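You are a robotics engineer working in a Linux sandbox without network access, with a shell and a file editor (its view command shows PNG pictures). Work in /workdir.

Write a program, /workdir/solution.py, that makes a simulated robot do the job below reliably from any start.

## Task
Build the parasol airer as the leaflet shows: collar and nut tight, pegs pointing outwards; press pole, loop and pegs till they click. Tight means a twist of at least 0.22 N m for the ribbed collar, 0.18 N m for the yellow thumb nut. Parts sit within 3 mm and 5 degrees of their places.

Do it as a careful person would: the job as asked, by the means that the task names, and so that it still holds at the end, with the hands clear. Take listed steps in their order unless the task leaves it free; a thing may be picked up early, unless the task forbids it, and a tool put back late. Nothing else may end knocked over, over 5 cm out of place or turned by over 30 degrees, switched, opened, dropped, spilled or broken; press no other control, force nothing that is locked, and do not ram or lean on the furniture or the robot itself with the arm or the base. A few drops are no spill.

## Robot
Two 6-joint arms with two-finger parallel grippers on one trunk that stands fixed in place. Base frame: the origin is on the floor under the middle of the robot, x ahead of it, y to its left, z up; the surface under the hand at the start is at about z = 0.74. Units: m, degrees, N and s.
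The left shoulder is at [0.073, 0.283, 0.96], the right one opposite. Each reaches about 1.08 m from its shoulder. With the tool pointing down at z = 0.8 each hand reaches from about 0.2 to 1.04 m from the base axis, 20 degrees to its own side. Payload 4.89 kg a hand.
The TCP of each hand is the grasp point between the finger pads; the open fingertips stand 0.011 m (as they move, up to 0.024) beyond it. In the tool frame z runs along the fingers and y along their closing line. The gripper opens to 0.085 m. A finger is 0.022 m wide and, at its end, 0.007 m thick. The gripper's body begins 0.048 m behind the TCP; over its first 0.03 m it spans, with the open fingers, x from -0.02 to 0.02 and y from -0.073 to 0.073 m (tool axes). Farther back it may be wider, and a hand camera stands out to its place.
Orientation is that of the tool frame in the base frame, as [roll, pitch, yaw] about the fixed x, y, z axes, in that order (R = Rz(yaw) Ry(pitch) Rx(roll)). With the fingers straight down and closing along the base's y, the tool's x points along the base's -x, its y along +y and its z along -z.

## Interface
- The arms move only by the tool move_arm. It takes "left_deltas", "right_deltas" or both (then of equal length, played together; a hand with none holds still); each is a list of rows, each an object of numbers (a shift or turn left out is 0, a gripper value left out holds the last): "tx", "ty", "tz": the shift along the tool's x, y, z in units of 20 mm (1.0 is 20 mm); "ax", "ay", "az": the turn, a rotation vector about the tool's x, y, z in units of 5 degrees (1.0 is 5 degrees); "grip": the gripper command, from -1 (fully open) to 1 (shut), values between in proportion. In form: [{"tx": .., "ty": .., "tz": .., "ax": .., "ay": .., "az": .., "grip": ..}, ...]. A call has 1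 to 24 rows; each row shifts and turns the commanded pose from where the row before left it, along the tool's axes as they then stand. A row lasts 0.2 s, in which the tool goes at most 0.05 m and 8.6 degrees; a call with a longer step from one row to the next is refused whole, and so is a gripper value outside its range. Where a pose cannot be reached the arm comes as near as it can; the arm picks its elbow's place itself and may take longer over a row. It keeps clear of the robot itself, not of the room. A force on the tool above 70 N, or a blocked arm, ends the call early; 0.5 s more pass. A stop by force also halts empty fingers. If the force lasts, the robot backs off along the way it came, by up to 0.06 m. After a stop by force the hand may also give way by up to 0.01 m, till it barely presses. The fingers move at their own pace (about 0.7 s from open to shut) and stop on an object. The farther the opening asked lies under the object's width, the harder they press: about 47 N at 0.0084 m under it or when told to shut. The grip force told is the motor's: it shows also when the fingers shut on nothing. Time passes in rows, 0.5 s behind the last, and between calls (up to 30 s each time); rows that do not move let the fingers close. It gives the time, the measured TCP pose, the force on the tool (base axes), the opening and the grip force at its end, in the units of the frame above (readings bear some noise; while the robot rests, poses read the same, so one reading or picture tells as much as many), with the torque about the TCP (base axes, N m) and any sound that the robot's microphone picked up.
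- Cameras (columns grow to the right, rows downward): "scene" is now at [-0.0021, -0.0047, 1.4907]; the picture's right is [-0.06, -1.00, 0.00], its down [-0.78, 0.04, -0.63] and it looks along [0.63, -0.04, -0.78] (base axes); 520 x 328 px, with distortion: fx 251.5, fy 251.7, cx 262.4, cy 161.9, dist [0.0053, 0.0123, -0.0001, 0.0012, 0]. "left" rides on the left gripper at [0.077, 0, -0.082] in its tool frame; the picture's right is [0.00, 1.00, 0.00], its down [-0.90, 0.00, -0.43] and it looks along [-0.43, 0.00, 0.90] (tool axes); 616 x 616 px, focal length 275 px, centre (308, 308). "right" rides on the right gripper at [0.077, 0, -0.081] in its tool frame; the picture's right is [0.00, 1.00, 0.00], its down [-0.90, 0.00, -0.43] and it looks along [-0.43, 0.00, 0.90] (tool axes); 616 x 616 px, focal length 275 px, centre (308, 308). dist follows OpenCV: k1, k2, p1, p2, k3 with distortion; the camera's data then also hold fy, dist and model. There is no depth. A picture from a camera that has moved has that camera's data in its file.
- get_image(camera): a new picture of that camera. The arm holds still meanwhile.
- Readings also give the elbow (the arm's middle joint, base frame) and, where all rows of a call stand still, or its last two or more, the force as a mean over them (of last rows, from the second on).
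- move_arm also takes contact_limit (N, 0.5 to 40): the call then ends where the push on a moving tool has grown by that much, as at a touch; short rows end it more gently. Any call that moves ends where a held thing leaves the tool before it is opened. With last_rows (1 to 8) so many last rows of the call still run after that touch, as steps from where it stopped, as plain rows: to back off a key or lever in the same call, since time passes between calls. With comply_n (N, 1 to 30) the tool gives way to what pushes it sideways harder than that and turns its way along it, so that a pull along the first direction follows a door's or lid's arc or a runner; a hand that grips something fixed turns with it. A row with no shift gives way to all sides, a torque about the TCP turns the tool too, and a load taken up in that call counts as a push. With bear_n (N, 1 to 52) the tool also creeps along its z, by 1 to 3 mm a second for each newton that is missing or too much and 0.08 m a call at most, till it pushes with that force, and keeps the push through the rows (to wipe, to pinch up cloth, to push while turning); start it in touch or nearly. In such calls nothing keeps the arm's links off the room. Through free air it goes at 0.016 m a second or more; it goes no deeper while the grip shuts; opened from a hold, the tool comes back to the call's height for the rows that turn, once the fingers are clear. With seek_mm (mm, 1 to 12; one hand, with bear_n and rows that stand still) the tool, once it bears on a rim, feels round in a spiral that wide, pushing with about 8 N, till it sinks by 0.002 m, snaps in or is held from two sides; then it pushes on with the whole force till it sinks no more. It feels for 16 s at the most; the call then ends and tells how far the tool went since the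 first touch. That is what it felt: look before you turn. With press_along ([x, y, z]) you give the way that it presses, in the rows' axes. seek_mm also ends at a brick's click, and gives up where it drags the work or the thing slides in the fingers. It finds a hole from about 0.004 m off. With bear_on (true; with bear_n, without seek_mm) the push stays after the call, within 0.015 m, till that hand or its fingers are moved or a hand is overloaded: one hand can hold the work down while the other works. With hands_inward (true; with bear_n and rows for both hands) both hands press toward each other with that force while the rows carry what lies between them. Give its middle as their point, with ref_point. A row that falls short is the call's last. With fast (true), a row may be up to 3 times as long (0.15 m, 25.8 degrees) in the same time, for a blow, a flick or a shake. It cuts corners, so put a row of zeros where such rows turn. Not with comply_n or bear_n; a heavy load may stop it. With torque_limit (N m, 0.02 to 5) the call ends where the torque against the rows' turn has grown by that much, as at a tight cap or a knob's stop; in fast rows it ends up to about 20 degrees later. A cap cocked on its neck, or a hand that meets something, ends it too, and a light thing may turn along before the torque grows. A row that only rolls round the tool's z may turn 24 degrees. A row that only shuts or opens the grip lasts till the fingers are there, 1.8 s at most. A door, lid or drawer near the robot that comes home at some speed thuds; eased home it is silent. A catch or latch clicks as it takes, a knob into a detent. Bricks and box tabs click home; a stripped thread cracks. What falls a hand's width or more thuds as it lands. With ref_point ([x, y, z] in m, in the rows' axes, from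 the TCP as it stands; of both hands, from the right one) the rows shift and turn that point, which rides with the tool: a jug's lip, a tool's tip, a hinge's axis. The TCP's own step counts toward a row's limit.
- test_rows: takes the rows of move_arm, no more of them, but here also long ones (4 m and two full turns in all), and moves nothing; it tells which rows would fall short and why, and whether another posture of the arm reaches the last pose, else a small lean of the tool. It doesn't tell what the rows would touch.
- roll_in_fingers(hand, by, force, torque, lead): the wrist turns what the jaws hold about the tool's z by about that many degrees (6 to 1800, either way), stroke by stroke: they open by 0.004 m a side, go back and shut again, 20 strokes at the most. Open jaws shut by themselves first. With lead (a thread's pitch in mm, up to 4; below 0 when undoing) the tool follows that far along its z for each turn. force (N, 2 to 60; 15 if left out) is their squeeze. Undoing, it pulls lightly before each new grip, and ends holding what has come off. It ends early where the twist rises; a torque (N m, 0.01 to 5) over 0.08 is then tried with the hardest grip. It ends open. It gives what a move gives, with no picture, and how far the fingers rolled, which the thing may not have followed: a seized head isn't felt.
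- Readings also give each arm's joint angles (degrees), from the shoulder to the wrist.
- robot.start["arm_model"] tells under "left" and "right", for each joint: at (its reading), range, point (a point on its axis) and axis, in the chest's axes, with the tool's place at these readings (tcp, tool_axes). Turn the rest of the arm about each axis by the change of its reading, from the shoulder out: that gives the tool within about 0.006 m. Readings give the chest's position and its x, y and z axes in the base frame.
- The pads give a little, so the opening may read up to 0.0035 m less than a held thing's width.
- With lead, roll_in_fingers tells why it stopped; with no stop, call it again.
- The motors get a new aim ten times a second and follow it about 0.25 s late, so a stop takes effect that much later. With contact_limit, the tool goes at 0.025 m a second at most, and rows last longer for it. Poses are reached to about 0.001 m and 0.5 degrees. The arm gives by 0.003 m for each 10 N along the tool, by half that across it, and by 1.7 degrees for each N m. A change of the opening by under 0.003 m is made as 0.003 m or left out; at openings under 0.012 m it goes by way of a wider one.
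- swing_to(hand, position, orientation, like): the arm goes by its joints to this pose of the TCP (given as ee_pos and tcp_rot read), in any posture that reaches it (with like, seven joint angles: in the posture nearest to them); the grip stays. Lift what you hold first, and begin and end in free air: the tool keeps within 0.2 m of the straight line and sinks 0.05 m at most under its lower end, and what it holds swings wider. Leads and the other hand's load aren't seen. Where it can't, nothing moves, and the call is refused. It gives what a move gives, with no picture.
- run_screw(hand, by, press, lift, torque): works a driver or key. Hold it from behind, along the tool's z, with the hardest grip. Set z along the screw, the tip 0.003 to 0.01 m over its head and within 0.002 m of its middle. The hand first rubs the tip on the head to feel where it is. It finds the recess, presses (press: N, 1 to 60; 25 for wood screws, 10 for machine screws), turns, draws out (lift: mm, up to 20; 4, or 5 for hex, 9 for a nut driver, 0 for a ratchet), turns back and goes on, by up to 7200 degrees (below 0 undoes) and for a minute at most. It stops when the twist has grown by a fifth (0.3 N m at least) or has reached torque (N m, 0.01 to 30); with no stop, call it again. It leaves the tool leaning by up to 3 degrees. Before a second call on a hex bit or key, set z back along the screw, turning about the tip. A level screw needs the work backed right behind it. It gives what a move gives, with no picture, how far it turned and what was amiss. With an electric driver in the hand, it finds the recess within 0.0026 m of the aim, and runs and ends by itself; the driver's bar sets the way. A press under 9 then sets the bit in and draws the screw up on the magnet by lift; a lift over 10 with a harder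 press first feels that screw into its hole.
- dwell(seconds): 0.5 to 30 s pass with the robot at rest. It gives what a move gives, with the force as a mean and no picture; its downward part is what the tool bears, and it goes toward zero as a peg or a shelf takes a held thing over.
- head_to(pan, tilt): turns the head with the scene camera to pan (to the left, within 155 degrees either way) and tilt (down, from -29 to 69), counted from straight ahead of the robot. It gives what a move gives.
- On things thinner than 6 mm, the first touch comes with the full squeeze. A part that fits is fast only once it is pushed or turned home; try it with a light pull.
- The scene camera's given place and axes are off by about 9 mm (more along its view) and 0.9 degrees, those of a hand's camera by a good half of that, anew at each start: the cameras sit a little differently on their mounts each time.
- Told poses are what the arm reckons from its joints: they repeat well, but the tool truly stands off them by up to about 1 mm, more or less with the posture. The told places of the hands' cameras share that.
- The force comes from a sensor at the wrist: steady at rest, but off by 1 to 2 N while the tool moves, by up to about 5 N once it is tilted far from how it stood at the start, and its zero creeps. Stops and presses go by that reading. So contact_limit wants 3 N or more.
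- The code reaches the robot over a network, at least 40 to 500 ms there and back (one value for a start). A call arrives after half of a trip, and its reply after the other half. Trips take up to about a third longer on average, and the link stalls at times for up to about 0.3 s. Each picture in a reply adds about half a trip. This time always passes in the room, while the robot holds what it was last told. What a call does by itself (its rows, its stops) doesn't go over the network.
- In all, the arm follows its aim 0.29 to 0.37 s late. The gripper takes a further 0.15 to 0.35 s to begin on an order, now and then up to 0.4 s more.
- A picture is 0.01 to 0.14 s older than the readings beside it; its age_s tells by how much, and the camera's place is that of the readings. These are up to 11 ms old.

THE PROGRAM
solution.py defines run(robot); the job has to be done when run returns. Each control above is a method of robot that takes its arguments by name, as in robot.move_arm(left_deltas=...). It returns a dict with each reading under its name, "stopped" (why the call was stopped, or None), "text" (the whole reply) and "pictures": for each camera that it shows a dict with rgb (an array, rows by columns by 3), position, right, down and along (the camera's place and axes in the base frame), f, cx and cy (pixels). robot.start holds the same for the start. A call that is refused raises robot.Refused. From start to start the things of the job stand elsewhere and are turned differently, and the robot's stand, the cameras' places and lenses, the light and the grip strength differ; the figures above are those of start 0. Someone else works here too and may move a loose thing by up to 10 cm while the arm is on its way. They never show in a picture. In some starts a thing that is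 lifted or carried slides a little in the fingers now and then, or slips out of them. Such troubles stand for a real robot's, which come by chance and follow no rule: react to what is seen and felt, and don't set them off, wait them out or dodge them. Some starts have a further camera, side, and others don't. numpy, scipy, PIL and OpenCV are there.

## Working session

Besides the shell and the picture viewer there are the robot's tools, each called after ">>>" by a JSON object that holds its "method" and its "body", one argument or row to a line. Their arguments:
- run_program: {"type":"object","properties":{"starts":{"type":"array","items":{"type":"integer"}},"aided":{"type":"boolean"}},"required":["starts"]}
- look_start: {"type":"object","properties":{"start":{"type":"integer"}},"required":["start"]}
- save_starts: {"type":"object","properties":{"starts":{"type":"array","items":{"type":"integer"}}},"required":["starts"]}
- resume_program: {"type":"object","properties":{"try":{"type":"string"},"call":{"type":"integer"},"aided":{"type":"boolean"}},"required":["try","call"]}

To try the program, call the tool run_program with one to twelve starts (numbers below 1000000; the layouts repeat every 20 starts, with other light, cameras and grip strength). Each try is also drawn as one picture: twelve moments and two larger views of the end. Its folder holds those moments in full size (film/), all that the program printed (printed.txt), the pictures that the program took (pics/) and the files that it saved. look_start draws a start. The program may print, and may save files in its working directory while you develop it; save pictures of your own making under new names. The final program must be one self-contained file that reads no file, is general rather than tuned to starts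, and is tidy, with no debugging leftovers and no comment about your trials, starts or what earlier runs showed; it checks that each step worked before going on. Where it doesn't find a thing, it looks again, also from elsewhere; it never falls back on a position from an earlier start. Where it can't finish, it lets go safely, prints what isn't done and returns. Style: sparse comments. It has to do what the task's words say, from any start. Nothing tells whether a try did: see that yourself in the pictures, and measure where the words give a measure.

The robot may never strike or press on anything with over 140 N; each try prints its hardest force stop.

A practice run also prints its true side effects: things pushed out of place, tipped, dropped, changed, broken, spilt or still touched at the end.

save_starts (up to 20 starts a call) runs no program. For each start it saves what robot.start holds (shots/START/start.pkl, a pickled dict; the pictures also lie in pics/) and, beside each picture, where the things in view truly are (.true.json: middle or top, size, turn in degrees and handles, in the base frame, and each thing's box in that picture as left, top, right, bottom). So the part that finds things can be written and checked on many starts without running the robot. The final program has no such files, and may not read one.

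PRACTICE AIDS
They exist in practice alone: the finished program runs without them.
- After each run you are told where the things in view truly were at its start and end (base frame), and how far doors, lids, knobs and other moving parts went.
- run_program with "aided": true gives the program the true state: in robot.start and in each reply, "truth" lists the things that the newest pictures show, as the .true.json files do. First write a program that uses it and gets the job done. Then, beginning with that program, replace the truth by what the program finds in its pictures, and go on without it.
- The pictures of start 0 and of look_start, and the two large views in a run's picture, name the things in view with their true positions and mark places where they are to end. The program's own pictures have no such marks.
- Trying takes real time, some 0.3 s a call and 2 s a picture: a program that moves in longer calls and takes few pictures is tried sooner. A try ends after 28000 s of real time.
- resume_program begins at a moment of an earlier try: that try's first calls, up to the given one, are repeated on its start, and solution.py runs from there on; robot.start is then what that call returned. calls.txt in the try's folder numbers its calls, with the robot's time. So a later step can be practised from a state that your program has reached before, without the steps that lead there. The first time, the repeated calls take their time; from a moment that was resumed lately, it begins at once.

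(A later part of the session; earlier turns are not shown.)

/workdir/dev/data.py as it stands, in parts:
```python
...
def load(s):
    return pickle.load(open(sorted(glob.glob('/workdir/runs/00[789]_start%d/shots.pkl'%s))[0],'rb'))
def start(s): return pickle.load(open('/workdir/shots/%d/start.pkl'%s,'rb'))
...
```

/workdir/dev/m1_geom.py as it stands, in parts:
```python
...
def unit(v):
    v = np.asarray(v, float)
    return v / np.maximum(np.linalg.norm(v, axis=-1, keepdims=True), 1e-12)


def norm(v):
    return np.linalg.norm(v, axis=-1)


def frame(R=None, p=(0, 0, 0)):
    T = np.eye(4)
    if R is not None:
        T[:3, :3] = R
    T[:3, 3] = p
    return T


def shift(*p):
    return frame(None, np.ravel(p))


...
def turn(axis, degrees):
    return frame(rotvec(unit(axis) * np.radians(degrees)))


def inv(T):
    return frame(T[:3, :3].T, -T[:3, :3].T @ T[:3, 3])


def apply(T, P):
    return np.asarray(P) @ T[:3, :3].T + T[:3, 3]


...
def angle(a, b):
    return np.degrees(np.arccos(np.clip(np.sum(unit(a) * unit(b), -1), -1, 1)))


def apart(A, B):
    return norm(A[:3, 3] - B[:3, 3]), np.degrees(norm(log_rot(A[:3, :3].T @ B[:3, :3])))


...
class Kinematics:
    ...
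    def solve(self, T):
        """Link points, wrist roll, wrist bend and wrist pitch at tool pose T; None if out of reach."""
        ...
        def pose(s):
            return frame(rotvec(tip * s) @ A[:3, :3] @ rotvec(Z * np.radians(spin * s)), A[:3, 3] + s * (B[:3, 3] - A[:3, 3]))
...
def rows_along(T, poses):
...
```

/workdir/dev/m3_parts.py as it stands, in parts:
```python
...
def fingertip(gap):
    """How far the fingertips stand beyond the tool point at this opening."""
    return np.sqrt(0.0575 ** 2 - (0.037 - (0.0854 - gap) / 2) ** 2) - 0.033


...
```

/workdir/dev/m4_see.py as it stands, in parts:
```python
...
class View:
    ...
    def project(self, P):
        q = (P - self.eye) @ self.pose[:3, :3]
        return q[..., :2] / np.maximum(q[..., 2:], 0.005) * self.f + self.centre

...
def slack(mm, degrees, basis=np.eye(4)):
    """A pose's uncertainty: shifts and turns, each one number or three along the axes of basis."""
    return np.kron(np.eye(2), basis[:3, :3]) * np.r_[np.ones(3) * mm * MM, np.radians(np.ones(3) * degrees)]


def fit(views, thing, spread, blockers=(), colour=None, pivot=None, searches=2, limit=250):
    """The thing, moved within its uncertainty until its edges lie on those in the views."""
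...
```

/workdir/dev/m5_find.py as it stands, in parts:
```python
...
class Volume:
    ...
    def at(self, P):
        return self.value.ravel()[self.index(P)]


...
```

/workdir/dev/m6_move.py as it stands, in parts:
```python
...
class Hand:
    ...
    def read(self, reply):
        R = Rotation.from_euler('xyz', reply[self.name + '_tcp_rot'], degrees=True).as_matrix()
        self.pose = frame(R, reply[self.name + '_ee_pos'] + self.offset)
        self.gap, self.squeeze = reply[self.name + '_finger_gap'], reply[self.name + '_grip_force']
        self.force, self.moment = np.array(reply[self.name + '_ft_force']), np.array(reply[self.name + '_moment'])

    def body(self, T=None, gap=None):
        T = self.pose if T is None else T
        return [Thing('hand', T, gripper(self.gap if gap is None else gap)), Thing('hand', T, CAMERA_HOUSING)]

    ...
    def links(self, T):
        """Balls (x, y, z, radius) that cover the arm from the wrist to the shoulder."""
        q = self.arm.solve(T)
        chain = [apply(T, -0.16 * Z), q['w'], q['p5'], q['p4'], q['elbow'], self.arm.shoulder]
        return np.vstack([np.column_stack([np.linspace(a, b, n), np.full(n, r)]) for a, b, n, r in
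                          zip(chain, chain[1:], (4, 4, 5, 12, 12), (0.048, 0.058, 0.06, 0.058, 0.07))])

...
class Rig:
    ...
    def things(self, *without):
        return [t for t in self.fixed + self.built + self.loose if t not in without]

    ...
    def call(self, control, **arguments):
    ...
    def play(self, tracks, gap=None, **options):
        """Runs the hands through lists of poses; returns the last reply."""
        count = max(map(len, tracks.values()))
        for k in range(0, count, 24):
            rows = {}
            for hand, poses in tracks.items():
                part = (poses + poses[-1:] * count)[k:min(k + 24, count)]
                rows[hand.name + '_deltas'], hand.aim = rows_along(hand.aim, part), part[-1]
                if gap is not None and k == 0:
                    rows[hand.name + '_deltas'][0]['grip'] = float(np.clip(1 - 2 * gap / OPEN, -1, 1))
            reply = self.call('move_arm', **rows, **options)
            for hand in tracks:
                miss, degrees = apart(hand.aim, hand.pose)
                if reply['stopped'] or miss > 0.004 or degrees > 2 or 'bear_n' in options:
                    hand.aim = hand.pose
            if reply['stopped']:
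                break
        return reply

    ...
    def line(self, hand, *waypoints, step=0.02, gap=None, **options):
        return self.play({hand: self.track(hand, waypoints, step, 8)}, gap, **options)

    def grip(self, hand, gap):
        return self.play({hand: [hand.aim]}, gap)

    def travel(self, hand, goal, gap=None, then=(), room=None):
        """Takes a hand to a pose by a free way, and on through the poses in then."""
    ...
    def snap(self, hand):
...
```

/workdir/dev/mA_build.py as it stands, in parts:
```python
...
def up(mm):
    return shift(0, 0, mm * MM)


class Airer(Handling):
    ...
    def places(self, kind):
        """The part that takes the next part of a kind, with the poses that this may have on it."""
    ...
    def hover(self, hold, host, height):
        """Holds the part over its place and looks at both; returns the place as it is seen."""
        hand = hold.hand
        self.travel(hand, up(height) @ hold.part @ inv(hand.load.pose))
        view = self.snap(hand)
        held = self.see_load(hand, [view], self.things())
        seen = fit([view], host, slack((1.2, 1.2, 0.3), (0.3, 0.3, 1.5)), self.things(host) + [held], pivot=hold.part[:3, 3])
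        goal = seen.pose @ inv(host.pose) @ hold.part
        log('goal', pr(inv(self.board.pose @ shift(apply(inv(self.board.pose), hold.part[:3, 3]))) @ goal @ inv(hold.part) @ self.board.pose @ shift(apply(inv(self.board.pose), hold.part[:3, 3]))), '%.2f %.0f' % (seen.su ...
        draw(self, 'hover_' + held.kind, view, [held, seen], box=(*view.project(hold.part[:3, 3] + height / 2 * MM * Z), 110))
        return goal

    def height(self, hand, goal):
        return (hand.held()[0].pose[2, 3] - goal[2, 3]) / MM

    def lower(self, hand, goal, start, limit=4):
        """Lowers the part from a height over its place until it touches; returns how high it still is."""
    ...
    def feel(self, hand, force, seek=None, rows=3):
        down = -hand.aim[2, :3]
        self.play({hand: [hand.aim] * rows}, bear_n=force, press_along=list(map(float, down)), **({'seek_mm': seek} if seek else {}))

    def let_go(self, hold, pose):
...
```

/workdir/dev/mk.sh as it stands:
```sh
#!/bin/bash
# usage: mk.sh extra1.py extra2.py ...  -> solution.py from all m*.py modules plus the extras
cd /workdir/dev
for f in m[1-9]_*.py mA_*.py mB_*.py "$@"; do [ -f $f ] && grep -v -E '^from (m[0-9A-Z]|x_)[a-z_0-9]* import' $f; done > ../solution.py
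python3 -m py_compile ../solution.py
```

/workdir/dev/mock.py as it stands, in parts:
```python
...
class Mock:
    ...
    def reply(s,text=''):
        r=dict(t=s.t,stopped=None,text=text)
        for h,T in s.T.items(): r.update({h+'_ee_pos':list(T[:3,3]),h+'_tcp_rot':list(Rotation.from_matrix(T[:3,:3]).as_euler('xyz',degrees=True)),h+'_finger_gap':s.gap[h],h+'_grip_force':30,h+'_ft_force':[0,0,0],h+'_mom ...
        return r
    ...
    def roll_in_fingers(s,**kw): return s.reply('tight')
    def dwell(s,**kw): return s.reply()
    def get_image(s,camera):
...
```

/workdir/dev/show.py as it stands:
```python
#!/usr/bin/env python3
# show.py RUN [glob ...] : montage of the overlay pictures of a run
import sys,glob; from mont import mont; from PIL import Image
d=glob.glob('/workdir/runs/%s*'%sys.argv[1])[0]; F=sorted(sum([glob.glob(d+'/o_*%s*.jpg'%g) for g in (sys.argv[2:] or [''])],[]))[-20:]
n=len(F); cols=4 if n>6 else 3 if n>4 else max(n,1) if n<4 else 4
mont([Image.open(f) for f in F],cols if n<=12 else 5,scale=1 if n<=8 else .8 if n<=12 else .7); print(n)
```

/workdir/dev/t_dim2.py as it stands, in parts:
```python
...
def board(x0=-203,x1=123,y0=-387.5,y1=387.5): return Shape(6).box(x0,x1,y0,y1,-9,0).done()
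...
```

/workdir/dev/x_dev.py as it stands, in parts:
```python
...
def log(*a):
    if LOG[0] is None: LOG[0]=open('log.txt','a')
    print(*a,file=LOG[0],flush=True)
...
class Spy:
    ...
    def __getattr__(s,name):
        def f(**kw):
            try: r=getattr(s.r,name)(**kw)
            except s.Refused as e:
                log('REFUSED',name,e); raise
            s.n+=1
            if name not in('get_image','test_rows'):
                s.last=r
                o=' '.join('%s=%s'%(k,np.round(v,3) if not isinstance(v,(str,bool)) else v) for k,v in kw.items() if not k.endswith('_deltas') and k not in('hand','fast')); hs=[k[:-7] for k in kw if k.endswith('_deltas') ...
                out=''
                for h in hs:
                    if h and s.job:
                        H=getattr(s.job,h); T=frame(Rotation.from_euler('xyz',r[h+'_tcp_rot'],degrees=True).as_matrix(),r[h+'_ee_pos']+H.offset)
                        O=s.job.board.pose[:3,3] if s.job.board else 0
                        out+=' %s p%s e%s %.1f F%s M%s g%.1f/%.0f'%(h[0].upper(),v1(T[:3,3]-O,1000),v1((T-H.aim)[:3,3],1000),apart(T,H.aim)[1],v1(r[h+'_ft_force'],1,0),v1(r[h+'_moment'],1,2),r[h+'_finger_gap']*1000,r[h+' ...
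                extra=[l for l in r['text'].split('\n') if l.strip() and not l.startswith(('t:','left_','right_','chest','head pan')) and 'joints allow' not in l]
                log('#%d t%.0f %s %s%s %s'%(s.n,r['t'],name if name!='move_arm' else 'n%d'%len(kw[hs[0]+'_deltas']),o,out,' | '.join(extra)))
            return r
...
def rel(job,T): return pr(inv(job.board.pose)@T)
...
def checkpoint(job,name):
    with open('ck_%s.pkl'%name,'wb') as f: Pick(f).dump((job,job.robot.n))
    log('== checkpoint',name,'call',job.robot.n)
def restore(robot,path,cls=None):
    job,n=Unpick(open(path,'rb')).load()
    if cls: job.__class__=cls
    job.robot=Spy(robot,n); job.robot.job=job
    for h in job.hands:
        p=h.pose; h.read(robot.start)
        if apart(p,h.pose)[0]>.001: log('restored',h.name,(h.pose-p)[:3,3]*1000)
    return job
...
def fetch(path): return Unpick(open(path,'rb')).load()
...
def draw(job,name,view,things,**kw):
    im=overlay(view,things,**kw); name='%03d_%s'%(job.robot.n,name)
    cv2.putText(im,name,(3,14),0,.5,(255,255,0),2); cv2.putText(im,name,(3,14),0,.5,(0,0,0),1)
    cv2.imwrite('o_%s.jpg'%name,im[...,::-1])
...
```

```bash
cd /workdir; cut -c1-260 runs/014_start9/log.txt; dev/show.py 014
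```

```text
plan gasket (-100.0 -343.9 10.0) (-0.0 -0.0 -0.0) right 0.05 o73 (-100.0 -343.9 27.6) (-180.0 -0.0 -165.0) | right 0.22 o67 (-0.0 0.0 43.5) (-180.0 0.0 -165.0)
#32 t43 n4  L p(-100.5 420.6 269.7) e(-0.7 0.6 -0.3) 0.2 F(-1 -1 1) M(0.14 -0.10 0.01) g85.1/0 
#33 t45 n7  R p(-100.7 -344.3 78.1) e(-0.6 -0.4 0.5) 0.4 F(1 -1 0) M(0.10 0.17 0.01) g73.6/0 
pre gasket (-0.3 -0.3 0.1) (0.7 -0.6 -0.0) 0.56 0.96 169
#35 t48 n7  R p(-101.0 -344.2 28.0) e(-0.6 -0.1 0.4) 0.4 F(0 0 0) M(-0.03 0.09 0.00) g73.6/0 
#36 t49 n1  R p(-101.0 -344.1 28.1) e(-0.6 0.0 0.5) 0.4 F(0 0 0) M(-0.05 0.07 0.00) g56.8/1 
#37 t51 n5  R p(-100.7 -343.9 57.6) e(-0.3 0.2 -0.0) 0.4 F(0 0 0) M(-0.01 0.04 -0.01) g56.8/1 
#38 t55 n13  R p(-0.6 0.0 77.1) e(-0.6 0.0 -0.5) 0.4 F(1 0 -0) M(-0.08 0.12 -0.01) g56.8/1 
held gasket (0.2 -0.1 3.6) (0.2 0.9 -0.0) 0.60 156
goal (-1.5 1.1 0.4) (-0.1 0.2 -0.0) 0.67 87
#40 t56 n3  R p(-1.9 0.5 72.1) e(-0.5 -0.5 -0.5) 0.5 F(1 -0 0) M(0.05 0.11 -0.01) g56.8/1 
#41 t60 n12 contact_limit=4 R p(-1.4 1.0 48.6) e(0.0 -0.0 0.0) 0.5 F(0 0 -0) M(-0.02 0.05 0.00) g56.4/0 
lowered to 1.0
#42 t61 n1  R p(-1.4 0.9 48.6) e(0.0 -0.1 0.0) 0.5 F(1 -0 0) M(0.05 0.13 -0.01) g67.6/0 
#43 t63 n5  R p(-1.8 0.5 98.2) e(0.2 -0.2 -0.4) 0.5 F(0 -0 -1) M(0.07 0.04 0.00) g67.6/0 
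after gasket (-1.2 1.2 22.1) (-0.1 0.5 -0.0) 0.21
== checkpoint gasket call 44
plan collar (-95.0 -253.9 0.0) (0.0 -0.0 -76.8) right 0.11 o75 (-95.0 -253.9 22.4) (-180.0 0.0 -166.8) | right 0.20 o68 (0.0 0.0 48.6) (180.0 0.0 -165.0)
#45 t69 n7  R p(-95.1 -254.4 73.1) e(-0.1 -0.5 0.7) 0.5 F(1 0 0) M(-0.05 0.10 0.01) g74.3/0 
pre collar (0.1 -0.0 -0.0) (1.4 0.0 -0.0) 0.57 0.83 178
#47 t71 n7  R p(-95.1 -254.0 22.3) e(0.0 -0.0 -0.0) 0.5 F(0 0 0) M(-0.02 0.04 0.00) g74.3/0 
#48 t73 n1  R p(-95.2 -254.0 22.6) e(-0.1 -0.0 0.3) 0.4 F(0 0 1) M(-0.05 0.02 0.00) g57.5/37 
#49 t75 n5  R p(-95.5 -253.9 52.9) e(-0.4 0.1 0.6) 0.4 F(0 -0 -0) M(0.04 0.05 -0.03) g57.5/37 
#50 t78 n12  R p(0.8 0.2 82.1) e(0.8 0.2 0.5) 0.6 F(0 -0 0) M(0.04 0.05 -0.02) g57.5/37 
held collar (0.4 0.1 -0.4) (0.2 -2.2 0.0) 0.47 165
goal (-1.3 1.1 0.1) (-0.0 0.1 0.0) 0.61 77
#52 t80 n4  R p(0.2 0.8 73.0) e(0.6 -0.4 0.8) 0.1 F(1 0 2) M(-0.01 -0.01 0.01) g57.5/36 
#53 t81 n13 contact_limit=4 R p(0.3 0.9 72.6) e(0.7 -0.3 26.9) 0.2 F(0 0 1) M(-0.02 -0.04 0.00) g57.5/37 stopped in row 4 (right hand): the force on the tool changed by as much as was asked; the commanded pose now lies on the row's line, as far along as the to
lowered to 24.4
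#54 t146 roll_in_fingers by=1080 lead=2 torque=0.28 force=20 R p(0.1 -1.0 72.5) e(-0.2 -1.9 -0.1) 140.5 F(0 -0 0) M(0.01 0.02 0.00) g71.5/0 fingers rolled: 1040.0 | strokes: 7
height 24.3
#55 t148 n1  R p(0.1 -1.0 72.5) e(0.0 0.0 0.0) 0.0 F(0 0 0) M(0.01 0.01 0.00) g68.8/0 
#56 t149 n5  R p(2.8 -1.0 122.7) e(0.1 0.0 0.3) 0.0 F(0 -0 -0) M(0.05 0.06 -0.01) g68.8/0 
after collar (-0.8 1.0 26.0) (0.5 0.6 -75.0) 0.31
== checkpoint collar call 57
plan pole (-165.0 100.0 20.0) (90.0 -30.0 0.0) left 1.73 o32 (-160.7 11.2 33.1) (-155.3 -42.3 72.8) | left 1.76 o26 (-6.9 11.9 106.8) (180.0 45.0 120.0)
#58 t156 n9  R p(-99.5 -419.8 270.4) e(0.6 0.2 0.4) 0.1 F(0 0 0) M(-0.01 0.00 0.00) g68.8/0 
#59 t159 n10  L p(-150.6 -24.3 66.5) e(-0.8 -0.2 -0.2) 0.4 F(-2 0 1) M(-0.16 -0.22 -0.27) g31.5/0 
pre pole (-1.3 -0.8 -0.6) (-0.5 0.6 0.1) 0.65 0.80 200
#61 t161 n7  L p(-161.0 11.9 33.1) e(0.2 0.0 0.5) 0.2 F(-2 -1 1) M(-0.04 -0.24 -0.30) g31.5/0 
#62 t163 n1  L p(-162.5 11.9 33.9) e(-1.3 0.0 1.3) 0.3 F(-2 -1 4) M(-0.04 -0.13 -0.28) g16.1/37 
#63 t164 n5  L p(-161.7 11.9 62.9) e(-0.5 0.0 0.3) 0.2 F(-2 -1 -0) M(-0.04 -0.23 -0.31) g16.1/37 
#64 t169 n15  L p(-7.5 11.7 148.6) e(-0.6 -0.2 -0.2) 0.2 F(-0 1 -2) M(-0.13 0.01 0.05) g16.1/37 
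held pole (-0.5 -0.1 0.1) (0.1 -1.2 0.1) 0.68 79
goal (-0.2 0.4 0.2) (0.1 0.1 0.0) 0.41 97
#66 t170 n3  L p(-7.2 12.6 139.9) e(-0.3 0.2 -0.0) 0.3 F(-0 0 -2) M(-0.06 -0.01 0.10) g16.1/37 
#67 t172 n17 contact_limit=4 L p(-6.6 11.7 133.8) e(0.3 -0.7 30.4) 0.3 F(0 1 -3) M(-0.25 0.00 -0.02) g16.1/36 stopped in row 7 (left hand): the force on the tool changed by as much as was asked; the commanded pose now lies on the row's line, as far along as th
lowered to 26.9
== checkpoint pole_on call 67
#68 t192 n3 bear_n=15 press_along=[0.69 0.   0.72] seek_mm=3 L p(-7.2 9.9 107.9) e(-0.6 -1.8 -25.9) 2.0 F(1 9 2) M(0.09 -0.07 0.16) g16.1/37 the left tool went since the first touch: [-0.0005, -0.0023, 0.0001]
height 0.8
#69 t193 n3 bear_n=30 press_along=[ 0.68 -0.02  0.73] L p(-7.2 10.9 105.8) e(0.0 1.0 -2.1) 1.3 F(-1 13 23) M(-0.36 -0.07 0.00) g16.1/37 heard: snap
height -1.0
#70 t195 n1  L p(-6.9 11.5 105.7) e(0.3 0.6 -0.1) 0.4 F(-0 2 -1) M(-0.19 -0.02 0.02) g26.5/0 
#71 t197 n5  L p(-24.7 37.1 130.5) e(-0.2 -4.2 -11.1) 1.1 F(0 1 -1) M(-0.15 -0.03 0.03) g26.5/0 
after pole (0.4 -0.2 17.4) (-0.3 0.1 89.5) 0.66
== checkpoint pole call 72
9
```

```bash
cd /workdir; dev/show.py 014 hover after
```

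```text
6
```

View /workdir/pics/a.png

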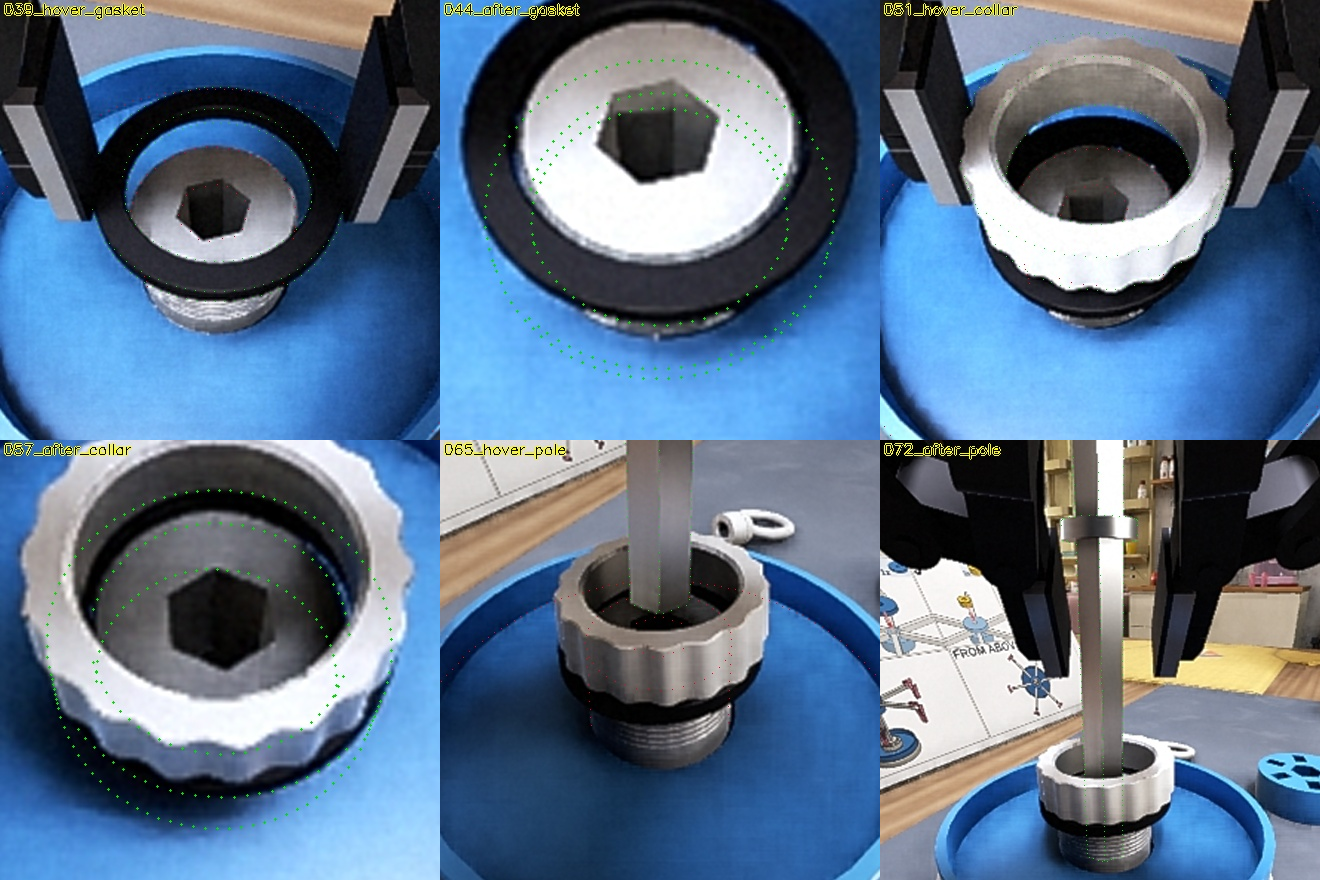

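```bash
cd /workdir/dev; cat > e5.py <<'E'
def put(s,kind,lead):
    P=s.places(kind); hold=s.fetch(kind,[T for _,T in P]); host=[h for h,T in P if T is hold.part][0]
    goal=s.hover(hold,host,lead+12); left=s.lower(hold.hand,goal,lead+3)
    return hold,goal,left
def screw(s,hold,goal,lead,torque):
    h=hold.hand
    for k in range(3):
        r=s.call('roll_in_fingers',hand=h.name,by=1080,lead=lead,torque=torque,force=20); h.aim=h.pose
        log('height %.1f'%s.height(h,goal))
        if 'tight' in r['text'] or 'twist' in r['text'] or 'torque' in r['text']: break
@guarded
def run(robot):
    s=restore(robot,'/workdir/runs/014_start9/ck_gasket.pkl',Airer); R=s.right
    g=s.built[-1]
    T=shift(*g.pose[:2,3],s.board.pose[2,3]+fingertip(.044))@frame(R.aim[:3,:3])
    s.line(R,up(54)@T,gap=.044)
    for z in (48,46,44,40,34):
        s.line(R,up(z)@T,step=.002,contact_limit=15)
    s.line(R,up(24)@T,step=.002,contact_limit=8)
    s.line(R,up(75)@T,gap=.07); v=s.snap(R); n=fit([v],g,slack(1,1.5),s.things(g)); log(rel(s,n.pose),n.support); draw(s,'pushed',v,[n])
    checkpoint(s,'gasket')
    hold,goal,left=put(s,'collar',21); screw(s,hold,goal,2,.28); s.let_go(hold,goal)
    checkpoint(s,'collar')
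    hold,goal,left=put(s,'pole',30); h=hold.hand
    s.feel(h,15,3); log('height %.1f'%s.height(h,goal))
    s.feel(h,35); log('height %.1f'%s.height(h,goal))
    s.built[-1].pose=s.let_go(hold,goal).pose
    checkpoint(s,'pole')
    hold,goal,left=put(s,'hub',24); h=hold.hand
    checkpoint(s,'hub_on')
    if left>3: s.feel(h,10,2); log('height %.1f'%s.height(h,goal))
    s.built[-1].pose=s.let_go(hold,goal).pose
    checkpoint(s,'hub')
E
sed -i 's/s.built\[-1\].pose=s.let_go(hold,goal).pose/n=s.let_go(hold,goal); s.built[-1].pose=n.pose/' e5.py
python3 - <<'E'
s=open('mA_build.py').read()
s=s.replace('''        self.travel(hand, up(height) @ hold.part @ inv(hand.load.pose))
''','''        over = up(height) @ hold.part @ inv(hand.load.pose)
        clear = dict(hub=72, disc=45, nut=35).get(hand.load.kind)
        self.travel(hand, up(clear - height) @ over, then=[over]) if False else self.travel(hand, over)
''').replace("        over = up(height) @ hold.part @ inv(hand.load.pose)\n        clear = dict(hub=72, disc=45, nut=35).get(hand.load.kind)\n        self.travel(hand, up(clear - height) @ over, then=[over]) if False else self.travel(hand, over)\n","        self.travel(hand, up(height) @ hold.part @ inv(hand.load.pose))\n")
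open('mA_build.py','w').write(s)
s=open('e5.py').read()
s=s.replace("hold,goal,left=put(s,'hub',24); h=hold.hand","hold,goal,left=put(s,'hub',69); h=hold.hand")
open('e5.py','w').write(s)
s=open('m6_move.py').read()
s=s.replace("""                if reply['stopped'] or miss > 0.004 or degrees > 2 or 'bear_n' in options:
                    hand.aim = hand.pose""","""                if reply['stopped'] or 'bear_n' in options:
                    hand.aim = hand.pose""").replace("                miss, degrees = apart(hand.aim, hand.pose)\n","")
open('m6_move.py','w').write(s)
E
./mk.sh x_dev.py e5.py; python3 mock.py; tail -3 /tmp/log.txt | cut -c1-200
```

```text
mock ok 9s
#93 t81 n1  R p(0.0 -0.0 185.1) e(-0.0 -0.0 5.0) 0.0 F(0 0 0) M(0.00 0.00 0.00) g67.4/30 
#94 t82 n5  R p(0.0 -0.0 235.1) e(0.0 -0.0 5.0) 0.0 F(0 0 0) M(0.00 0.00 0.00) g67.4/30 
after hub (-0.0 0.0 154.3) (0.0 0.0 -150.0) 0.60
```

```bash
cd /workdir/dev; python3 - <<'E'
s=open('x_dev.py').read()
s=s.replace("""                extra=[l for l""","""                        if name=='move_arm' and not r['stopped'] and 'bear_n' not in kw and apart(T,H.aim)[0]>.003 and hasattr(s.r,'test_rows'):
                            out+=' J%s TEST %s'%(r[h+'_joint angles'],s.r.test_rows(**{h+'_deltas':rows_along(T,[H.aim])})['text'][:300]); s.n+=1
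                extra=[l.replace('the force on the tool changed by as much as was asked; the commanded pose now lies on the row\\'s line, as far along as the tool got','TOUCH').replace('stopped in ','') for l""")
open('x_dev.py','w').write(s)
E
./mk.sh x_dev.py e5.py
```

```text
(no output)
```

>>> {"method": "resume_program", "body": {
  "try": "014_start9",
  "call": 44
}}

```text
start 9: the program ran to its end; ended at 247 s after 46 calls; force stops 0; side effects: none; picture: runs/015_start9/film.png
truly, at the start (base frame, m): drip dish middle [0.62, -0.285, 0.758], turned -90.0 degrees; dish gasket middle [0.485, -0.335, 0.761], turned -90.0 degrees; slotted hub middle [0.509, -0.114, 0.76], turned -72.0 degrees; airer arm middle [0.625, 0.372, 0.77], turned 0.0 degrees; airer arm middle [0.625, 0.335, 0.77], turned 0.0 degrees; airer arm middle [0.422, 0.261, 0.755], turned 105.0 degrees; airer arm middle [0.625, 0.261, 0.77], turned 0.0 degrees; airer arm middle [0.625, 0.224, 0.77], turned 0.0 degrees; airer arm middle [0.666, 0.145, 0.756], turned 165.0 degrees; clamp disc middle [0.417, -0.24, 0.761], turned -90.0 degrees; ribbed collar middle [0.49, -0.245, 0.757], turned -90.0 degrees; six-sided pole middle [0.42, 0.007, 0.769], turned 97.0 degrees; clip-on peg middle [0.521, 0.229, 0.756], turned 164.0 degrees; clip-on peg middle [0.488, 0.362, 0.756], turned 67.0 degrees; clip-on peg middle [0.477, 0.298, 0.795], turned -180.0 degrees; clip-on peg middle [0.477, 0.26, 0.795], turned -180.0 degrees
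truly, at the end (base frame, m): drip dish middle [0.583, 0.008, 0.776], turned -103.0 degrees; dish gasket middle [0.584, 0.009, 0.772], turned -103.0 degrees; slotted hub middle [0.509, -0.114, 0.76], turned -72.0 degrees; airer arm middle [0.625, 0.372, 0.77], turned 0.0 degrees; airer arm middle [0.625, 0.335, 0.77], turned 0.0 degrees; airer arm middle [0.422, 0.261, 0.755], turned 105.0 degrees; airer arm middle [0.625, 0.261, 0.77], turned 0.0 degrees; airer arm middle [0.625, 0.224, 0.77], turned 0.0 degrees; airer arm middle [0.665, 0.145, 0.756], turned 165.0 degrees; clamp disc middle [0.417, -0.24, 0.761], turned -90.0 degrees; ribbed collar middle [0.583, 0.008, 0.783], turned -97.0 degrees; six-sided pole middle [0.583, 0.008, 0.871], turned -42.0 degrees; clip-on peg middle [0.521, 0.229, 0.756], turned 164.0 degrees; clip-on peg middle [0.488, 0.362, 0.756], turned 67.0 degrees; clip-on peg middle [0.477, 0.298, 0.795], turned -180.0 degrees; clip-on peg middle [0.477, 0.26, 0.795], turned -180.0 degrees
EXC Trouble('the left hand did not arrive: None')
```

```bash
cd /workdir; cat > dev/lg.sh <<'E'
#!/bin/bash
# lg.sh RUN : log without plain free moves
cat /workdir/runs/$1*/log.txt | grep -v -E '^#[0-9]+ t[0-9]+ n[0-9]+  [LR] .* F\(-?[0-3] -?[0-3] -?[0-3]\) M\([^)]*\) g[0-9./]+ $' | cut -c1-${2:-330}
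E
chmod +x dev/lg.sh; dev/lg.sh 015 500
```

```text
#46 t67 n6 contact_limit=15 R p(-0.8 0.6 72.7) e(0.7 -0.4 2.6) 0.4 F(-1 -1 7) M(-0.06 0.11 -0.01) g44.4/0 
#48 t68 n4 contact_limit=15 R p(-0.8 0.7 72.6) e(0.7 -0.3 4.5) 0.4 F(-2 -1 9) M(-0.12 0.14 -0.01) g44.9/1 J[27.7, 36.4, 0.0, 91.4, 128.3, 89.6, 13.0] TEST every row is in reach 
#50 t70 n4 contact_limit=15 R p(-0.5 1.1 71.2) e(1.0 0.1 5.1) 0.4 F(-2 -1 11) M(-0.10 0.01 -0.02) g44.9/1 J[27.8, 36.6, 0.0, 91.4, 128.6, 89.6, 13.0] TEST every row is in reach 
#52 t72 n5 contact_limit=15 R p(-0.2 1.0 67.9) e(1.3 -0.0 5.8) 0.4 F(0 -0 12) M(0.03 0.01 0.00) g44.9/1 J[27.8, 36.9, 0.0, 91.6, 129.2, 89.6, 13.0] TEST every row is in reach 
#54 t74 n6 contact_limit=15 R p(-0.1 1.3 61.7) e(1.4 0.3 5.6) 0.4 F(-0 1 12) M(-0.06 -0.01 0.00) g44.9/2 J[27.7, 37.4, 0.0, 91.7, 129.8, 89.5, 13.0] TEST every row is in reach 
#56 t76 n8 contact_limit=8 R p(-0.1 1.2 52.1) e(1.4 0.2 6.0) 0.4 F(-0 0 13) M(0.04 0.11 0.01) g45.3/1 J[27.7, 38.2, 0.0, 92.0, 130.9, 89.5, 12.9] TEST every row is in reach 
(0.5 1.8 23.9) (0.5 -0.0 -0.0) 0.7886380146640398
== checkpoint gasket call 58
plan collar (-95.0 -253.9 0.0) (0.0 -0.0 -76.8) right 0.11 o75 (-95.0 -253.9 22.4) (-180.0 0.0 -166.8) | right 0.20 o68 (0.0 0.0 48.6) (180.0 0.0 -165.0)
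pre collar (-0.2 0.2 -0.0) (1.5 -0.0 -0.0) 0.56 0.83 178
held collar (1.6 -0.0 -1.3) (-0.1 -1.8 -0.0) 0.47 165
goal (-1.4 1.0 0.1) (-0.0 0.1 0.0) 0.59 79
#67 t99 n13 contact_limit=4 R p(0.7 1.1 54.7) e(0.2 -0.4 9.8) 0.3 F(0 0 1) M(-0.02 0.08 0.00) g57.5/36 row 11 (right hand): TOUCH
lowered to 7.3
#68 t158 roll_in_fingers by=1080 lead=2 torque=0.28 force=20 R p(-0.1 -0.1 51.6) e(-0.8 -1.2 -3.1) 140.1 F(0 -0 0) M(0.06 0.03 0.01) g71.5/0 fingers rolled: 860.0 | strokes: 6
height 4.1
#69 t195 roll_in_fingers by=1080 lead=2 torque=0.28 force=20 R p(0.8 -0.3 50.4) e(0.9 -0.2 -1.2) 127.6 F(-0 -0 1) M(0.01 -0.02 -0.01) g72.0/0 fingers rolled: 210.0 | strokes: 4 | stopped: the twist at the wrist rose to the torque asked for
height 3.0
after collar (-2.8 -0.1 26.6) (1.0 -0.2 -75.0) 0.63
== checkpoint collar call 72
plan pole (-165.0 100.0 20.0) (90.0 -30.0 0.0) left 1.73 o32 (-160.7 11.2 33.1) (-155.3 -42.3 72.8) | left 1.76 o26 (-6.9 11.9 106.8) (180.0 45.0 120.0)
pre pole (-1.1 -0.6 -0.6) (-0.4 0.5 0.1) 0.64 0.80 199
held pole (-1.7 -0.2 0.3) (-0.4 -1.2 -0.1) 0.67 81
goal (-1.7 -1.0 0.3) (0.1 0.1 0.0) 0.48 98
#82 t221 n17 contact_limit=4 L p(-8.8 10.7 133.9) e(-0.0 -1.2 31.0) 0.4 F(0 0 0) M(-0.08 0.08 0.02) g16.1/37 row 6 (left hand): TOUCH
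lowered to 27.6
#83 t238 n3 bear_n=15 press_along=[0.69 0.   0.72] seek_mm=3 L p(-9.6 10.7 133.2) e(-0.8 0.0 -0.7) 0.8 F(3 -1 5) M(-0.34 -0.33 0.03) g16.1/37 the left tool went since the first touch: [-0.0011, -0.0004, -0.0007]
height 26.9
#84 t240 n3 bear_n=35 press_along=[ 0.69 -0.01  0.72] L p(-10.5 11.5 132.8) e(-0.9 0.8 -0.4) 1.5 F(0 1 32) M(-0.51 -0.19 -0.01) g16.1/37 
height 26.7
#87 t244 n5  L p(-28.0 41.4 154.1) e(0.0 -0.6 -14.2) 1.8 F(-0 1 -1) M(-0.19 -0.07 0.05) g26.5/0 J[11.8, 21.4, 0.0, 125.5, 178.4, 58.7, -40.5] TEST every row is in reach 
after pole (-0.6 -0.9 18.5) (-0.2 -0.5 89.8) 0.49
== checkpoint pole call 88
plan hub (-75.8 -123.2 0.0) (0.0 -0.0 -132.4) right 0.05 o73 (-75.8 -123.2 27.8) (-180.0 -0.0 -142.4) | right 0.00 o67 (-1.2 -2.3 182.6) (179.6 0.3 -160.2)
#90 t247 n9  L p(-98.4 417.7 263.7) e(1.4 -2.3 -6.3) 1.6 F(0 -0 1) M(0.05 0.03 0.00) g26.0/0 J[-18.6, -8.2, 0.0, 116.7, 107.5, 91.2, -18.2] TEST every row is in reach 
recent call last):
  File "solution.py", line 1627, in run
    try: f(robot)
         ~^^^^^^^
  File "solution.py", line 1659, in run
    hold,goal,left=put(s,'hub',69); h=hold.hand
                   ~~~^^^^^^^^^^^^
  File "solution.py", line 1632, in put
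    P=s.places(kind); hold=s.fetch(kind,[T for _,T in P]); host=[h for h,T in P if T is hold.part][0]
                           ~~~~~~~^^^^^^^^^^^^^^^^^^^^^^^
  File "solution.py", line 1469, in fetch
    self.pick(holds[0], thing)
    ~~~~~~~~~^^^^^^^^^^^^^^^^^
  File "solution.py", line 1427, in pick
    self.park(self.other(hand))
    ~~~~~~~~~^^^^^^^^^^^^^^^^^^
  File "solution.py", line 1416, in park
    self.travel(hand, goal)
    ~~~~~~~~~~~^^^^^^^^^^^^
  File "solution.py", line 1135, in travel
    raise Trouble(f'the {hand.name} hand did not arrive: {reply["stopped"]}')
<run_path>.Trouble: the left hand did not arrive: None
```

```bash
cd /workdir/dev; cat > t.py <<'E'
from m8_grasp import *
exec(open('x_dev.py').read())
S=pickle.load(open('/workdir/shots/9/start.pkl','rb'))
for h in('left','right'): print(h,S['arm_model'][h]['range'],S['arm_model'][h]['at'])
job,n=fetch('/workdir/runs/015_start9/ck_pole.pkl')
def show(h,T):
    q=h.arm.solve(T); fore=unit(q['p4']-q['elbow']); u=unit(q['w']-q['p5'])
    print({k:round(float(v),1) for k,v in q.items() if np.ndim(v)==0},'fore pitch %.1f'%np.degrees(np.arcsin(fore[2])),'u vs fore %.1f'%angle(u,fore))
show(job.left,job.left.pose); show(job.right,job.right.pose)
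for h in('left','right'): H=Hand(S,h); show(H,H.pose); print(S[h+'_joint angles'])
E
python3 t.py
```

```text
left [[-170.0, 170.0], [-95.0, 112.0], [0.0, 0.0], [2.0, 164.0], [-66.0, 273.0], [-170.0, 170.0], [-175.0, 175.0]] [-22.17, 10.14, 0.01, 97.87, 108.13, 89.95, -22.18]
right [[-170.0, 170.0], [-95.0, 112.0], [0.0, 0.0], [2.0, 164.0], [-66.0, 273.0], [-170.0, 170.0], [-175.0, 175.0]] [8.67, 14.79, 0.0, 87.76, 102.55, 90.0, 8.68]
{'roll': -40.4, 'bend': 121.3, 'pitch': 31.4} fore pitch -56.9 u vs fore 88.4
{'roll': 17.3, 'bend': 90.1, 'pitch': -0.1} fore pitch -17.3 u vs fore 17.2
{'roll': -22.2, 'bend': 90.0, 'pitch': 0.1} fore pitch -18.0 u vs fore 18.1
[-22.2, 10.1, 0.0, 97.9, 108.1, 90.0, -22.2]
{'roll': -8.7, 'bend': 90.0, 'pitch': 0.0} fore pitch -12.5 u vs fore 12.5
[8.7, 14.8, 0.0, 87.8, 102.5, 90.0, 8.7]
```

```bash
cd /workdir/dev; cat > t.py <<'E'
from m8_grasp import *
exec(open('x_dev.py').read())
job,n=fetch('/workdir/runs/015_start9/ck_pole.pkl'); j2,n=fetch('/workdir/runs/014_start9/ck_pole.pkl'); j3,n=fetch('/workdir/runs/014_start9/ck_pole_on.pkl')
for h in(job.left,j2.left,j3.left,job.right):
    T=h.pose; q=h.arm.solve(T)
    line=np.linspace(q['elbow'],q['p4'],60)
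    out=[]
    for b in h.body(T,.026): out.append(np.min(norm(apply(T,b.shape.hull)[:,None]-line)))
    wr=np.linspace(q['w'],apply(T,-.16*Z),10); out.append(np.min(norm(wr[:,None]-line)))
    balls = h.links(T)[13:]; tool = apply(T, np.outer([0, -0.06, -0.12], Z) + np.outer([0, 0, 0.03], X))
    print(np.array(out)*1000,np.min(norm(balls[:, None, :3] - tool) - balls[:, None, 3]),q['elbow'],q['pitch'],q['bend'],h.arm.offset,h.arm.wrist,h.arm.hand,h.arm.upper,h.arm.fore)
E
python3 t.py; ls ../runs/015_start9/film
```

```text
[180.37 192.38 167.17] 0.16944686268957396 [0.21 0.39 1.36] 31.44995650323787 121.29587132800167 -0.13399295 0.09995670999999999 0.24210482 0.4250235326550202 0.39206889646651466
[180.54 192.71 167.13] 0.16965224271999346 [0.24 0.38 1.34] 31.73292450770468 121.4769716340228 -0.13399295 0.09995670999999999 0.24210482 0.4250235326550202 0.39206889646651466
[179.15 189.06 167.11] 0.1676282524165731 [0.25 0.37 1.34] 34.11634539000624 119.50249887176157 -0.13399295 0.09995670999999999 0.24210482 0.4250235326550202 0.39206889646651466
[145.5  142.42 167.25] 0.13064288977574154 [-0.01 -0.4   1.38] -0.0657288621195407 90.12521866238265 0.13402519 0.10004811 0.24209999999999998 0.4249850895782124 0.39200848917411996
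00_37s.png
01_43s.png
02_55s.png
03_61s.png
04_72s.png
05_79s.png
06_90s.png
07_96s.png
08_195s.png
09_207s.png
10_238s.png
11_247s.png
```

View /workdir/runs/015_start9/film/10_240s.png

```text
The path /workdir/runs/015_start9/film/10_240s.png does not exist. Please provide a valid path.
```

```bash
cd /workdir/dev
cat > e5.py <<'E'
def put(s,kind,lead):
    P=s.places(kind); hold=s.fetch(kind,[T for _,T in P]); host=[h for h,T in P if T is hold.part][0]
    goal=s.hover(hold,host,lead+12); left=s.lower(hold.hand,goal,lead+3)
    return hold,goal,left
def refit_foot(s,hand):
    v=s.snap(hand); f=s.built[0]
    tr=[fit([v],f.at(f.pose@turn(Z,a)),slack((2,2,.2),(.1,.1,8)),s.things(f),pivot=f.pose[:3,3]) for a in(-20,0,20)]
    n=max(tr,key=lambda t:t.support); log('foot',[(rel(s,t.pose),round(t.support,2)) for t in tr]); draw(s,'foot',v,[n],box=(*v.project(apply(f.pose,.047*Z)),50))
    D=n.pose@inv(f.pose)
    for t in s.built: t.pose=D@t.pose
def resync(s,h):
    s.call('swing_to',hand=h.name,position=s.robot.last[h.name+'_ee_pos'],orientation=s.robot.last[h.name+'_tcp_rot']); h.aim=h.pose
@guarded
def run(robot):
    s=restore(robot,'/workdir/runs/015_start9/ck_gasket.pkl',Airer); R=s.right
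    g=s.built[-1]
    T=shift(*g.pose[:2,3],s.board.pose[2,3]+fingertip(.044))@frame(R.aim[:3,:3])
    s.line(R,up(34)@T,gap=.044)
    s.line(R,up(12)@T,step=.003,contact_limit=35)
    s.line(R,up(75)@T,gap=.07)
    hold,goal,left=put(s,'collar',21); h=hold.hand
    for k in range(3):
        r=s.call('roll_in_fingers',hand=h.name,by=1080,lead=2,torque=.07,force=20); h.aim=h.pose
        if 'stopped' in r['text']: break
    log(h.arm.solve(h.pose)['roll'],s.robot.last['right_joint angles'])
    s.line(h,h.aim@turn(Z,-60),step=.01); s.grip(h,0); log('M',h.moment)
    for k in range(14):
        s.line(h,h.aim@turn(Z,5)); log('M',k*5+5,h.moment[2])
        if abs(h.moment[2])>.4: break
    s.let_go(hold,goal); refit_foot(s,h)
    checkpoint(s,'collar')
    hold,goal,left=put(s,'pole',30); h=hold.hand
    if left>5:
        s.feel(h,15,3); log('height %.1f'%s.height(h,goal)); resync(s,h)
    s.line(h,up(-20)@h.aim,step=.003,contact_limit=40); log('height %.1f'%s.height(h,goal))
    n=s.let_go(hold,goal); s.built[-1].pose=n.pose
    checkpoint(s,'pole')
    hold,goal,left=put(s,'hub',69); h=hold.hand
    checkpoint(s,'hub_on')
    if left>3: s.feel(h,10,2); log('height %.1f'%s.height(h,goal)); resync(s,h)
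    n=s.let_go(hold,goal); s.built[-1].pose=n.pose
    checkpoint(s,'hub')
E
sed -i 's/    def dwell(s,\*\*kw): return s.reply()/    def dwell(s,**kw): return s.reply()\n    def swing_to(s,**kw): return s.reply()/; s/h+._moment.:\[0,0,0\]/h+"_moment":[0,0,0],h+"_joint angles":[0]*7/' mock.py
./mk.sh x_dev.py e5.py; python3 mock.py; tail -2 /tmp/log.txt | cut -c1-200
```

```text
mock ok 8s
#120 t98 n5  R p(0.0 -0.0 235.1) e(-0.0 0.0 5.0) 0.0 F(0 0 0) M(0.00 0.00 0.00) g67.4/30 
after hub (-0.0 0.0 154.3) (0.0 0.0 -110.0) 0.60
```

>>> {"method": "resume_program", "body": {
  "try": "015_start9",
  "call": 58
}}

```text
start 9: the program ran to its end; ended at 318 s after 57 calls; force stops 0; side effects: none; picture: runs/016_start9/film.png
truly, at the start (base frame, m): drip dish middle [0.62, -0.285, 0.758], turned -90.0 degrees; dish gasket middle [0.485, -0.335, 0.761], turned -90.0 degrees; slotted hub middle [0.509, -0.114, 0.76], turned -72.0 degrees; airer arm middle [0.625, 0.372, 0.77], turned 0.0 degrees; airer arm middle [0.625, 0.335, 0.77], turned 0.0 degrees; airer arm middle [0.422, 0.261, 0.755], turned 105.0 degrees; airer arm middle [0.625, 0.261, 0.77], turned 0.0 degrees; airer arm middle [0.625, 0.224, 0.77], turned 0.0 degrees; airer arm middle [0.666, 0.145, 0.756], turned 165.0 degrees; clamp disc middle [0.417, -0.24, 0.761], turned -90.0 degrees; ribbed collar middle [0.49, -0.245, 0.757], turned -90.0 degrees; six-sided pole middle [0.42, 0.007, 0.769], turned 97.0 degrees; clip-on peg middle [0.521, 0.229, 0.756], turned 164.0 degrees; clip-on peg middle [0.488, 0.362, 0.756], turned 67.0 degrees; clip-on peg middle [0.477, 0.298, 0.795], turned -180.0 degrees; clip-on peg middle [0.477, 0.26, 0.795], turned -180.0 degrees
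truly, at the end (base frame, m): drip dish middle [0.584, 0.01, 0.776], turned -91.0 degrees; dish gasket middle [0.586, 0.011, 0.772], turned -90.0 degrees; slotted hub middle [0.682, -0.035, 0.778], turned -122.0 degrees; airer arm middle [0.625, 0.372, 0.77], turned 0.0 degrees; airer arm middle [0.625, 0.335, 0.77], turned 0.0 degrees; airer arm middle [0.422, 0.261, 0.755], turned 105.0 degrees; airer arm middle [0.625, 0.261, 0.77], turned 0.0 degrees; airer arm middle [0.625, 0.224, 0.77], turned 0.0 degrees; airer arm middle [0.665, 0.145, 0.756], turned 165.0 degrees; clamp disc middle [0.417, -0.24, 0.761], turned -90.0 degrees; ribbed collar middle [0.585, 0.011, 0.783], turned -98.0 degrees; six-sided pole middle [0.558, 0.026, 0.889], turned 31.0 degrees; clip-on peg middle [0.521, 0.229, 0.756], turned 164.0 degrees; clip-on peg middle [0.488, 0.362, 0.756], turned 67.0 degrees; clip-on peg middle [0.477, 0.298, 0.795], turned -180.0 degrees; clip-on peg middle [0.477, 0.26, 0.795], turned -180.0 degrees
```

```bash
cd /workdir; dev/lg.sh 016 300 | tr '\n' '~' | sed 's/~M / M/g' | tr '~' '\n'; dev/show.py 016 foot hover_p hover_h after_h
```

```text
#61 t83 n10 contact_limit=35 R p(-0.9 1.4 48.5) e(0.6 0.4 14.4) 0.5 F(-7 -4 30) M(-0.31 0.36 -0.01) g46.0/7 J[28.1, 38.7, 0.0, 91.7, 130.7, 90.3, 13.3] TEST every row is in reach 
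plan collar (-95.0 -253.9 0.0) (0.0 -0.0 -76.8) right 0.11 o75 (-95.0 -253.9 22.4) (-180.0 0.0 -166.8) | right 0.20 o68 (0.0 0.0 48.6) (180.0 0.0 -165.0)
pre collar (-0.4 0.1 0.0) (1.4 0.1 0.0) 0.58 0.86 178
held collar (1.7 -0.0 -1.0) (-0.0 -1.6 -0.0) 0.48 163
goal (-1.3 1.4 0.2) (-0.0 0.1 0.0) 0.63 76
#71 t105 n13 contact_limit=4 R p(1.0 1.6 55.0) e(0.3 -0.3 9.8) 0.5 F(1 -0 1) M(0.10 0.13 0.01) g57.5/36 row 11 (right hand): TOUCH
lowered to 7.4
#72 t174 roll_in_fingers by=1080 lead=2 torque=0.07 force=20 R p(0.3 1.9 50.6) e(-0.7 0.3 -4.4) 141.1 F(0 -0 1) M(0.05 0.05 -0.01) g71.5/0 fingers rolled: 860.0 | strokes: 7
#73 t214 roll_in_fingers by=1080 lead=2 torque=0.07 force=20 R p(0.3 2.1 50.7) e(0.0 0.2 0.1) 145.4 F(0 0 0) M(-0.04 0.07 -0.01) g71.5/0 fingers rolled: 182.0 | strokes: 4 | stopped: the twist at the wrist rose to the torque asked for
-8.371299408894158 [27.7, 39.1, 0.0, 89.8, 127.2, 89.3, 8.3] M[-0.01  0.23 -0.02] M5 0.18 M10 0.38 M15 0.6
after collar (-0.7 0.7 27.1) (0.6 0.2 -75.0) 0.57
foot [('(-0.8 0.6 0.0) (-0.0 -0.0 -18.6)', np.float64(0.58)), ('(-0.7 0.6 0.1) (-0.0 0.0 0.1)', np.float64(0.58)), ('(-0.8 0.6 0.1) (-0.0 0.0 21.0)', np.float64(0.57))]
== checkpoint collar call 82
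plan pole (-165.0 100.0 20.0) (90.0 -30.0 0.0) left 1.73 o32 (-160.7 11.2 33.1) (-155.3 -42.3 72.8) | left 1.75 o26 (-13.8 5.0 106.8) (-180.0 45.0 161.4)
pre pole (-1.5 -0.7 -0.7) (-0.5 0.6 0.0) 0.68 0.80 201
held pole (2.8 -0.0 -0.4) (-0.0 3.8 -0.1) 0.46 122
goal (-0.0 0.2 0.2) (0.1 0.1 -0.0) 0.50 95
#92 t249 n17 contact_limit=4 L p(-12.3 4.7 135.2) e(0.0 0.0 30.7) 0.3 F(1 0 -1) M(-0.07 -0.02 0.01) g17.3/37 row 7 (left hand): TOUCH
lowered to 27.2
#93 t266 n3 bear_n=15 press_along=[ 0.75 -0.    0.66] seek_mm=3 L p(-18.8 8.1 132.1) e(-6.5 3.4 -3.1) 1.7 F(-1 -3 4) M(-0.45 -0.21 -0.06) g16.1/37 the left tool went since the first touch: [-0.0067, 0.0033, -0.003]
height 24.0
#94 t267 swing_to position=[0.57 0.02 0.88] orientation=[-179.1   48.4  160.7] L p(-18.7 8.2 132.1) e(0.1 0.1 0.0) 0.1 F(0 0 -2) M(-0.16 -0.08 -0.02) g16.1/37 
#96 t270 n10 contact_limit=40 L p(-20.3 8.5 127.3) e(-1.6 0.3 15.2) 1.7 F(-3 4 29) M(-0.29 -0.38 0.01) g16.1/37 J[28.9, 33.4, 0.0, 123.3, 206.5, 96.4, 6.4] TEST every row is in reach 
height 19.6
#98 t272 n1  L p(-20.4 8.5 127.2) e(-1.7 0.3 15.1) 1.7 F(1 1 -2) M(-0.10 -0.08 0.01) g26.0/0 J[29.0, 33.3, 0.0, 123.4, 206.5, 96.5, 6.4] TEST every row is in reach 
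after pole (-1.5 -1.9 19.1) (1.4 1.0 131.5) 0.42
== checkpoint pole call 100
plan hub (-75.8 -123.2 0.0) (0.0 -0.0 -132.4) right 0.05 o73 (-75.8 -123.2 27.8) (-180.0 -0.0 -152.4) | right 0.00 o67 (-0.3 3.0 183.1) (-179.3 -1.6 -128.5)
pre hub (-0.4 -0.8 0.2) (0.1 0.6 0.1) 0.79 0.89 211
held hub (-0.4 0.0 0.1) (-0.2 0.0 -0.2) 0.73 196
goal (-0.9 0.5 -0.0) (0.0 0.0 -0.0) 0.13 61
#110 t296 n24 contact_limit=4 R p(-1.6 2.3 219.4) e(-0.2 -0.8 18.1) 0.1 F(1 -1 1) M(0.06 0.04 0.01) g58.0/37 row 20 (right hand): TOUCH
lowered to 36.1
== checkpoint hub_on call 110
#111 t314 n3 bear_n=10 press_along=[-0.03  0.02  1.  ] seek_mm=2 R p(-1.0 3.2 215.9) e(0.6 0.9 -3.5) 1.7 F(0 0 8) M(0.02 0.36 0.01) g58.0/37 the right tool went since the first touch: [0.0006, 0.0004, -0.0032]
height 32.6
#112 t315 swing_to position=[0.58 0.01 0.96] orientation=[ 179.7   -1.7 -129.8] R p(-1.1 3.1 215.8) e(-0.1 -0.1 -0.1) 0.1 F(1 0 1) M(0.01 0.14 0.00) g58.0/37 
after hub (-1.1 2.5 155.4) (-0.2 -1.8 -108.6) 0.08
== checkpoint hub call 115
4
```

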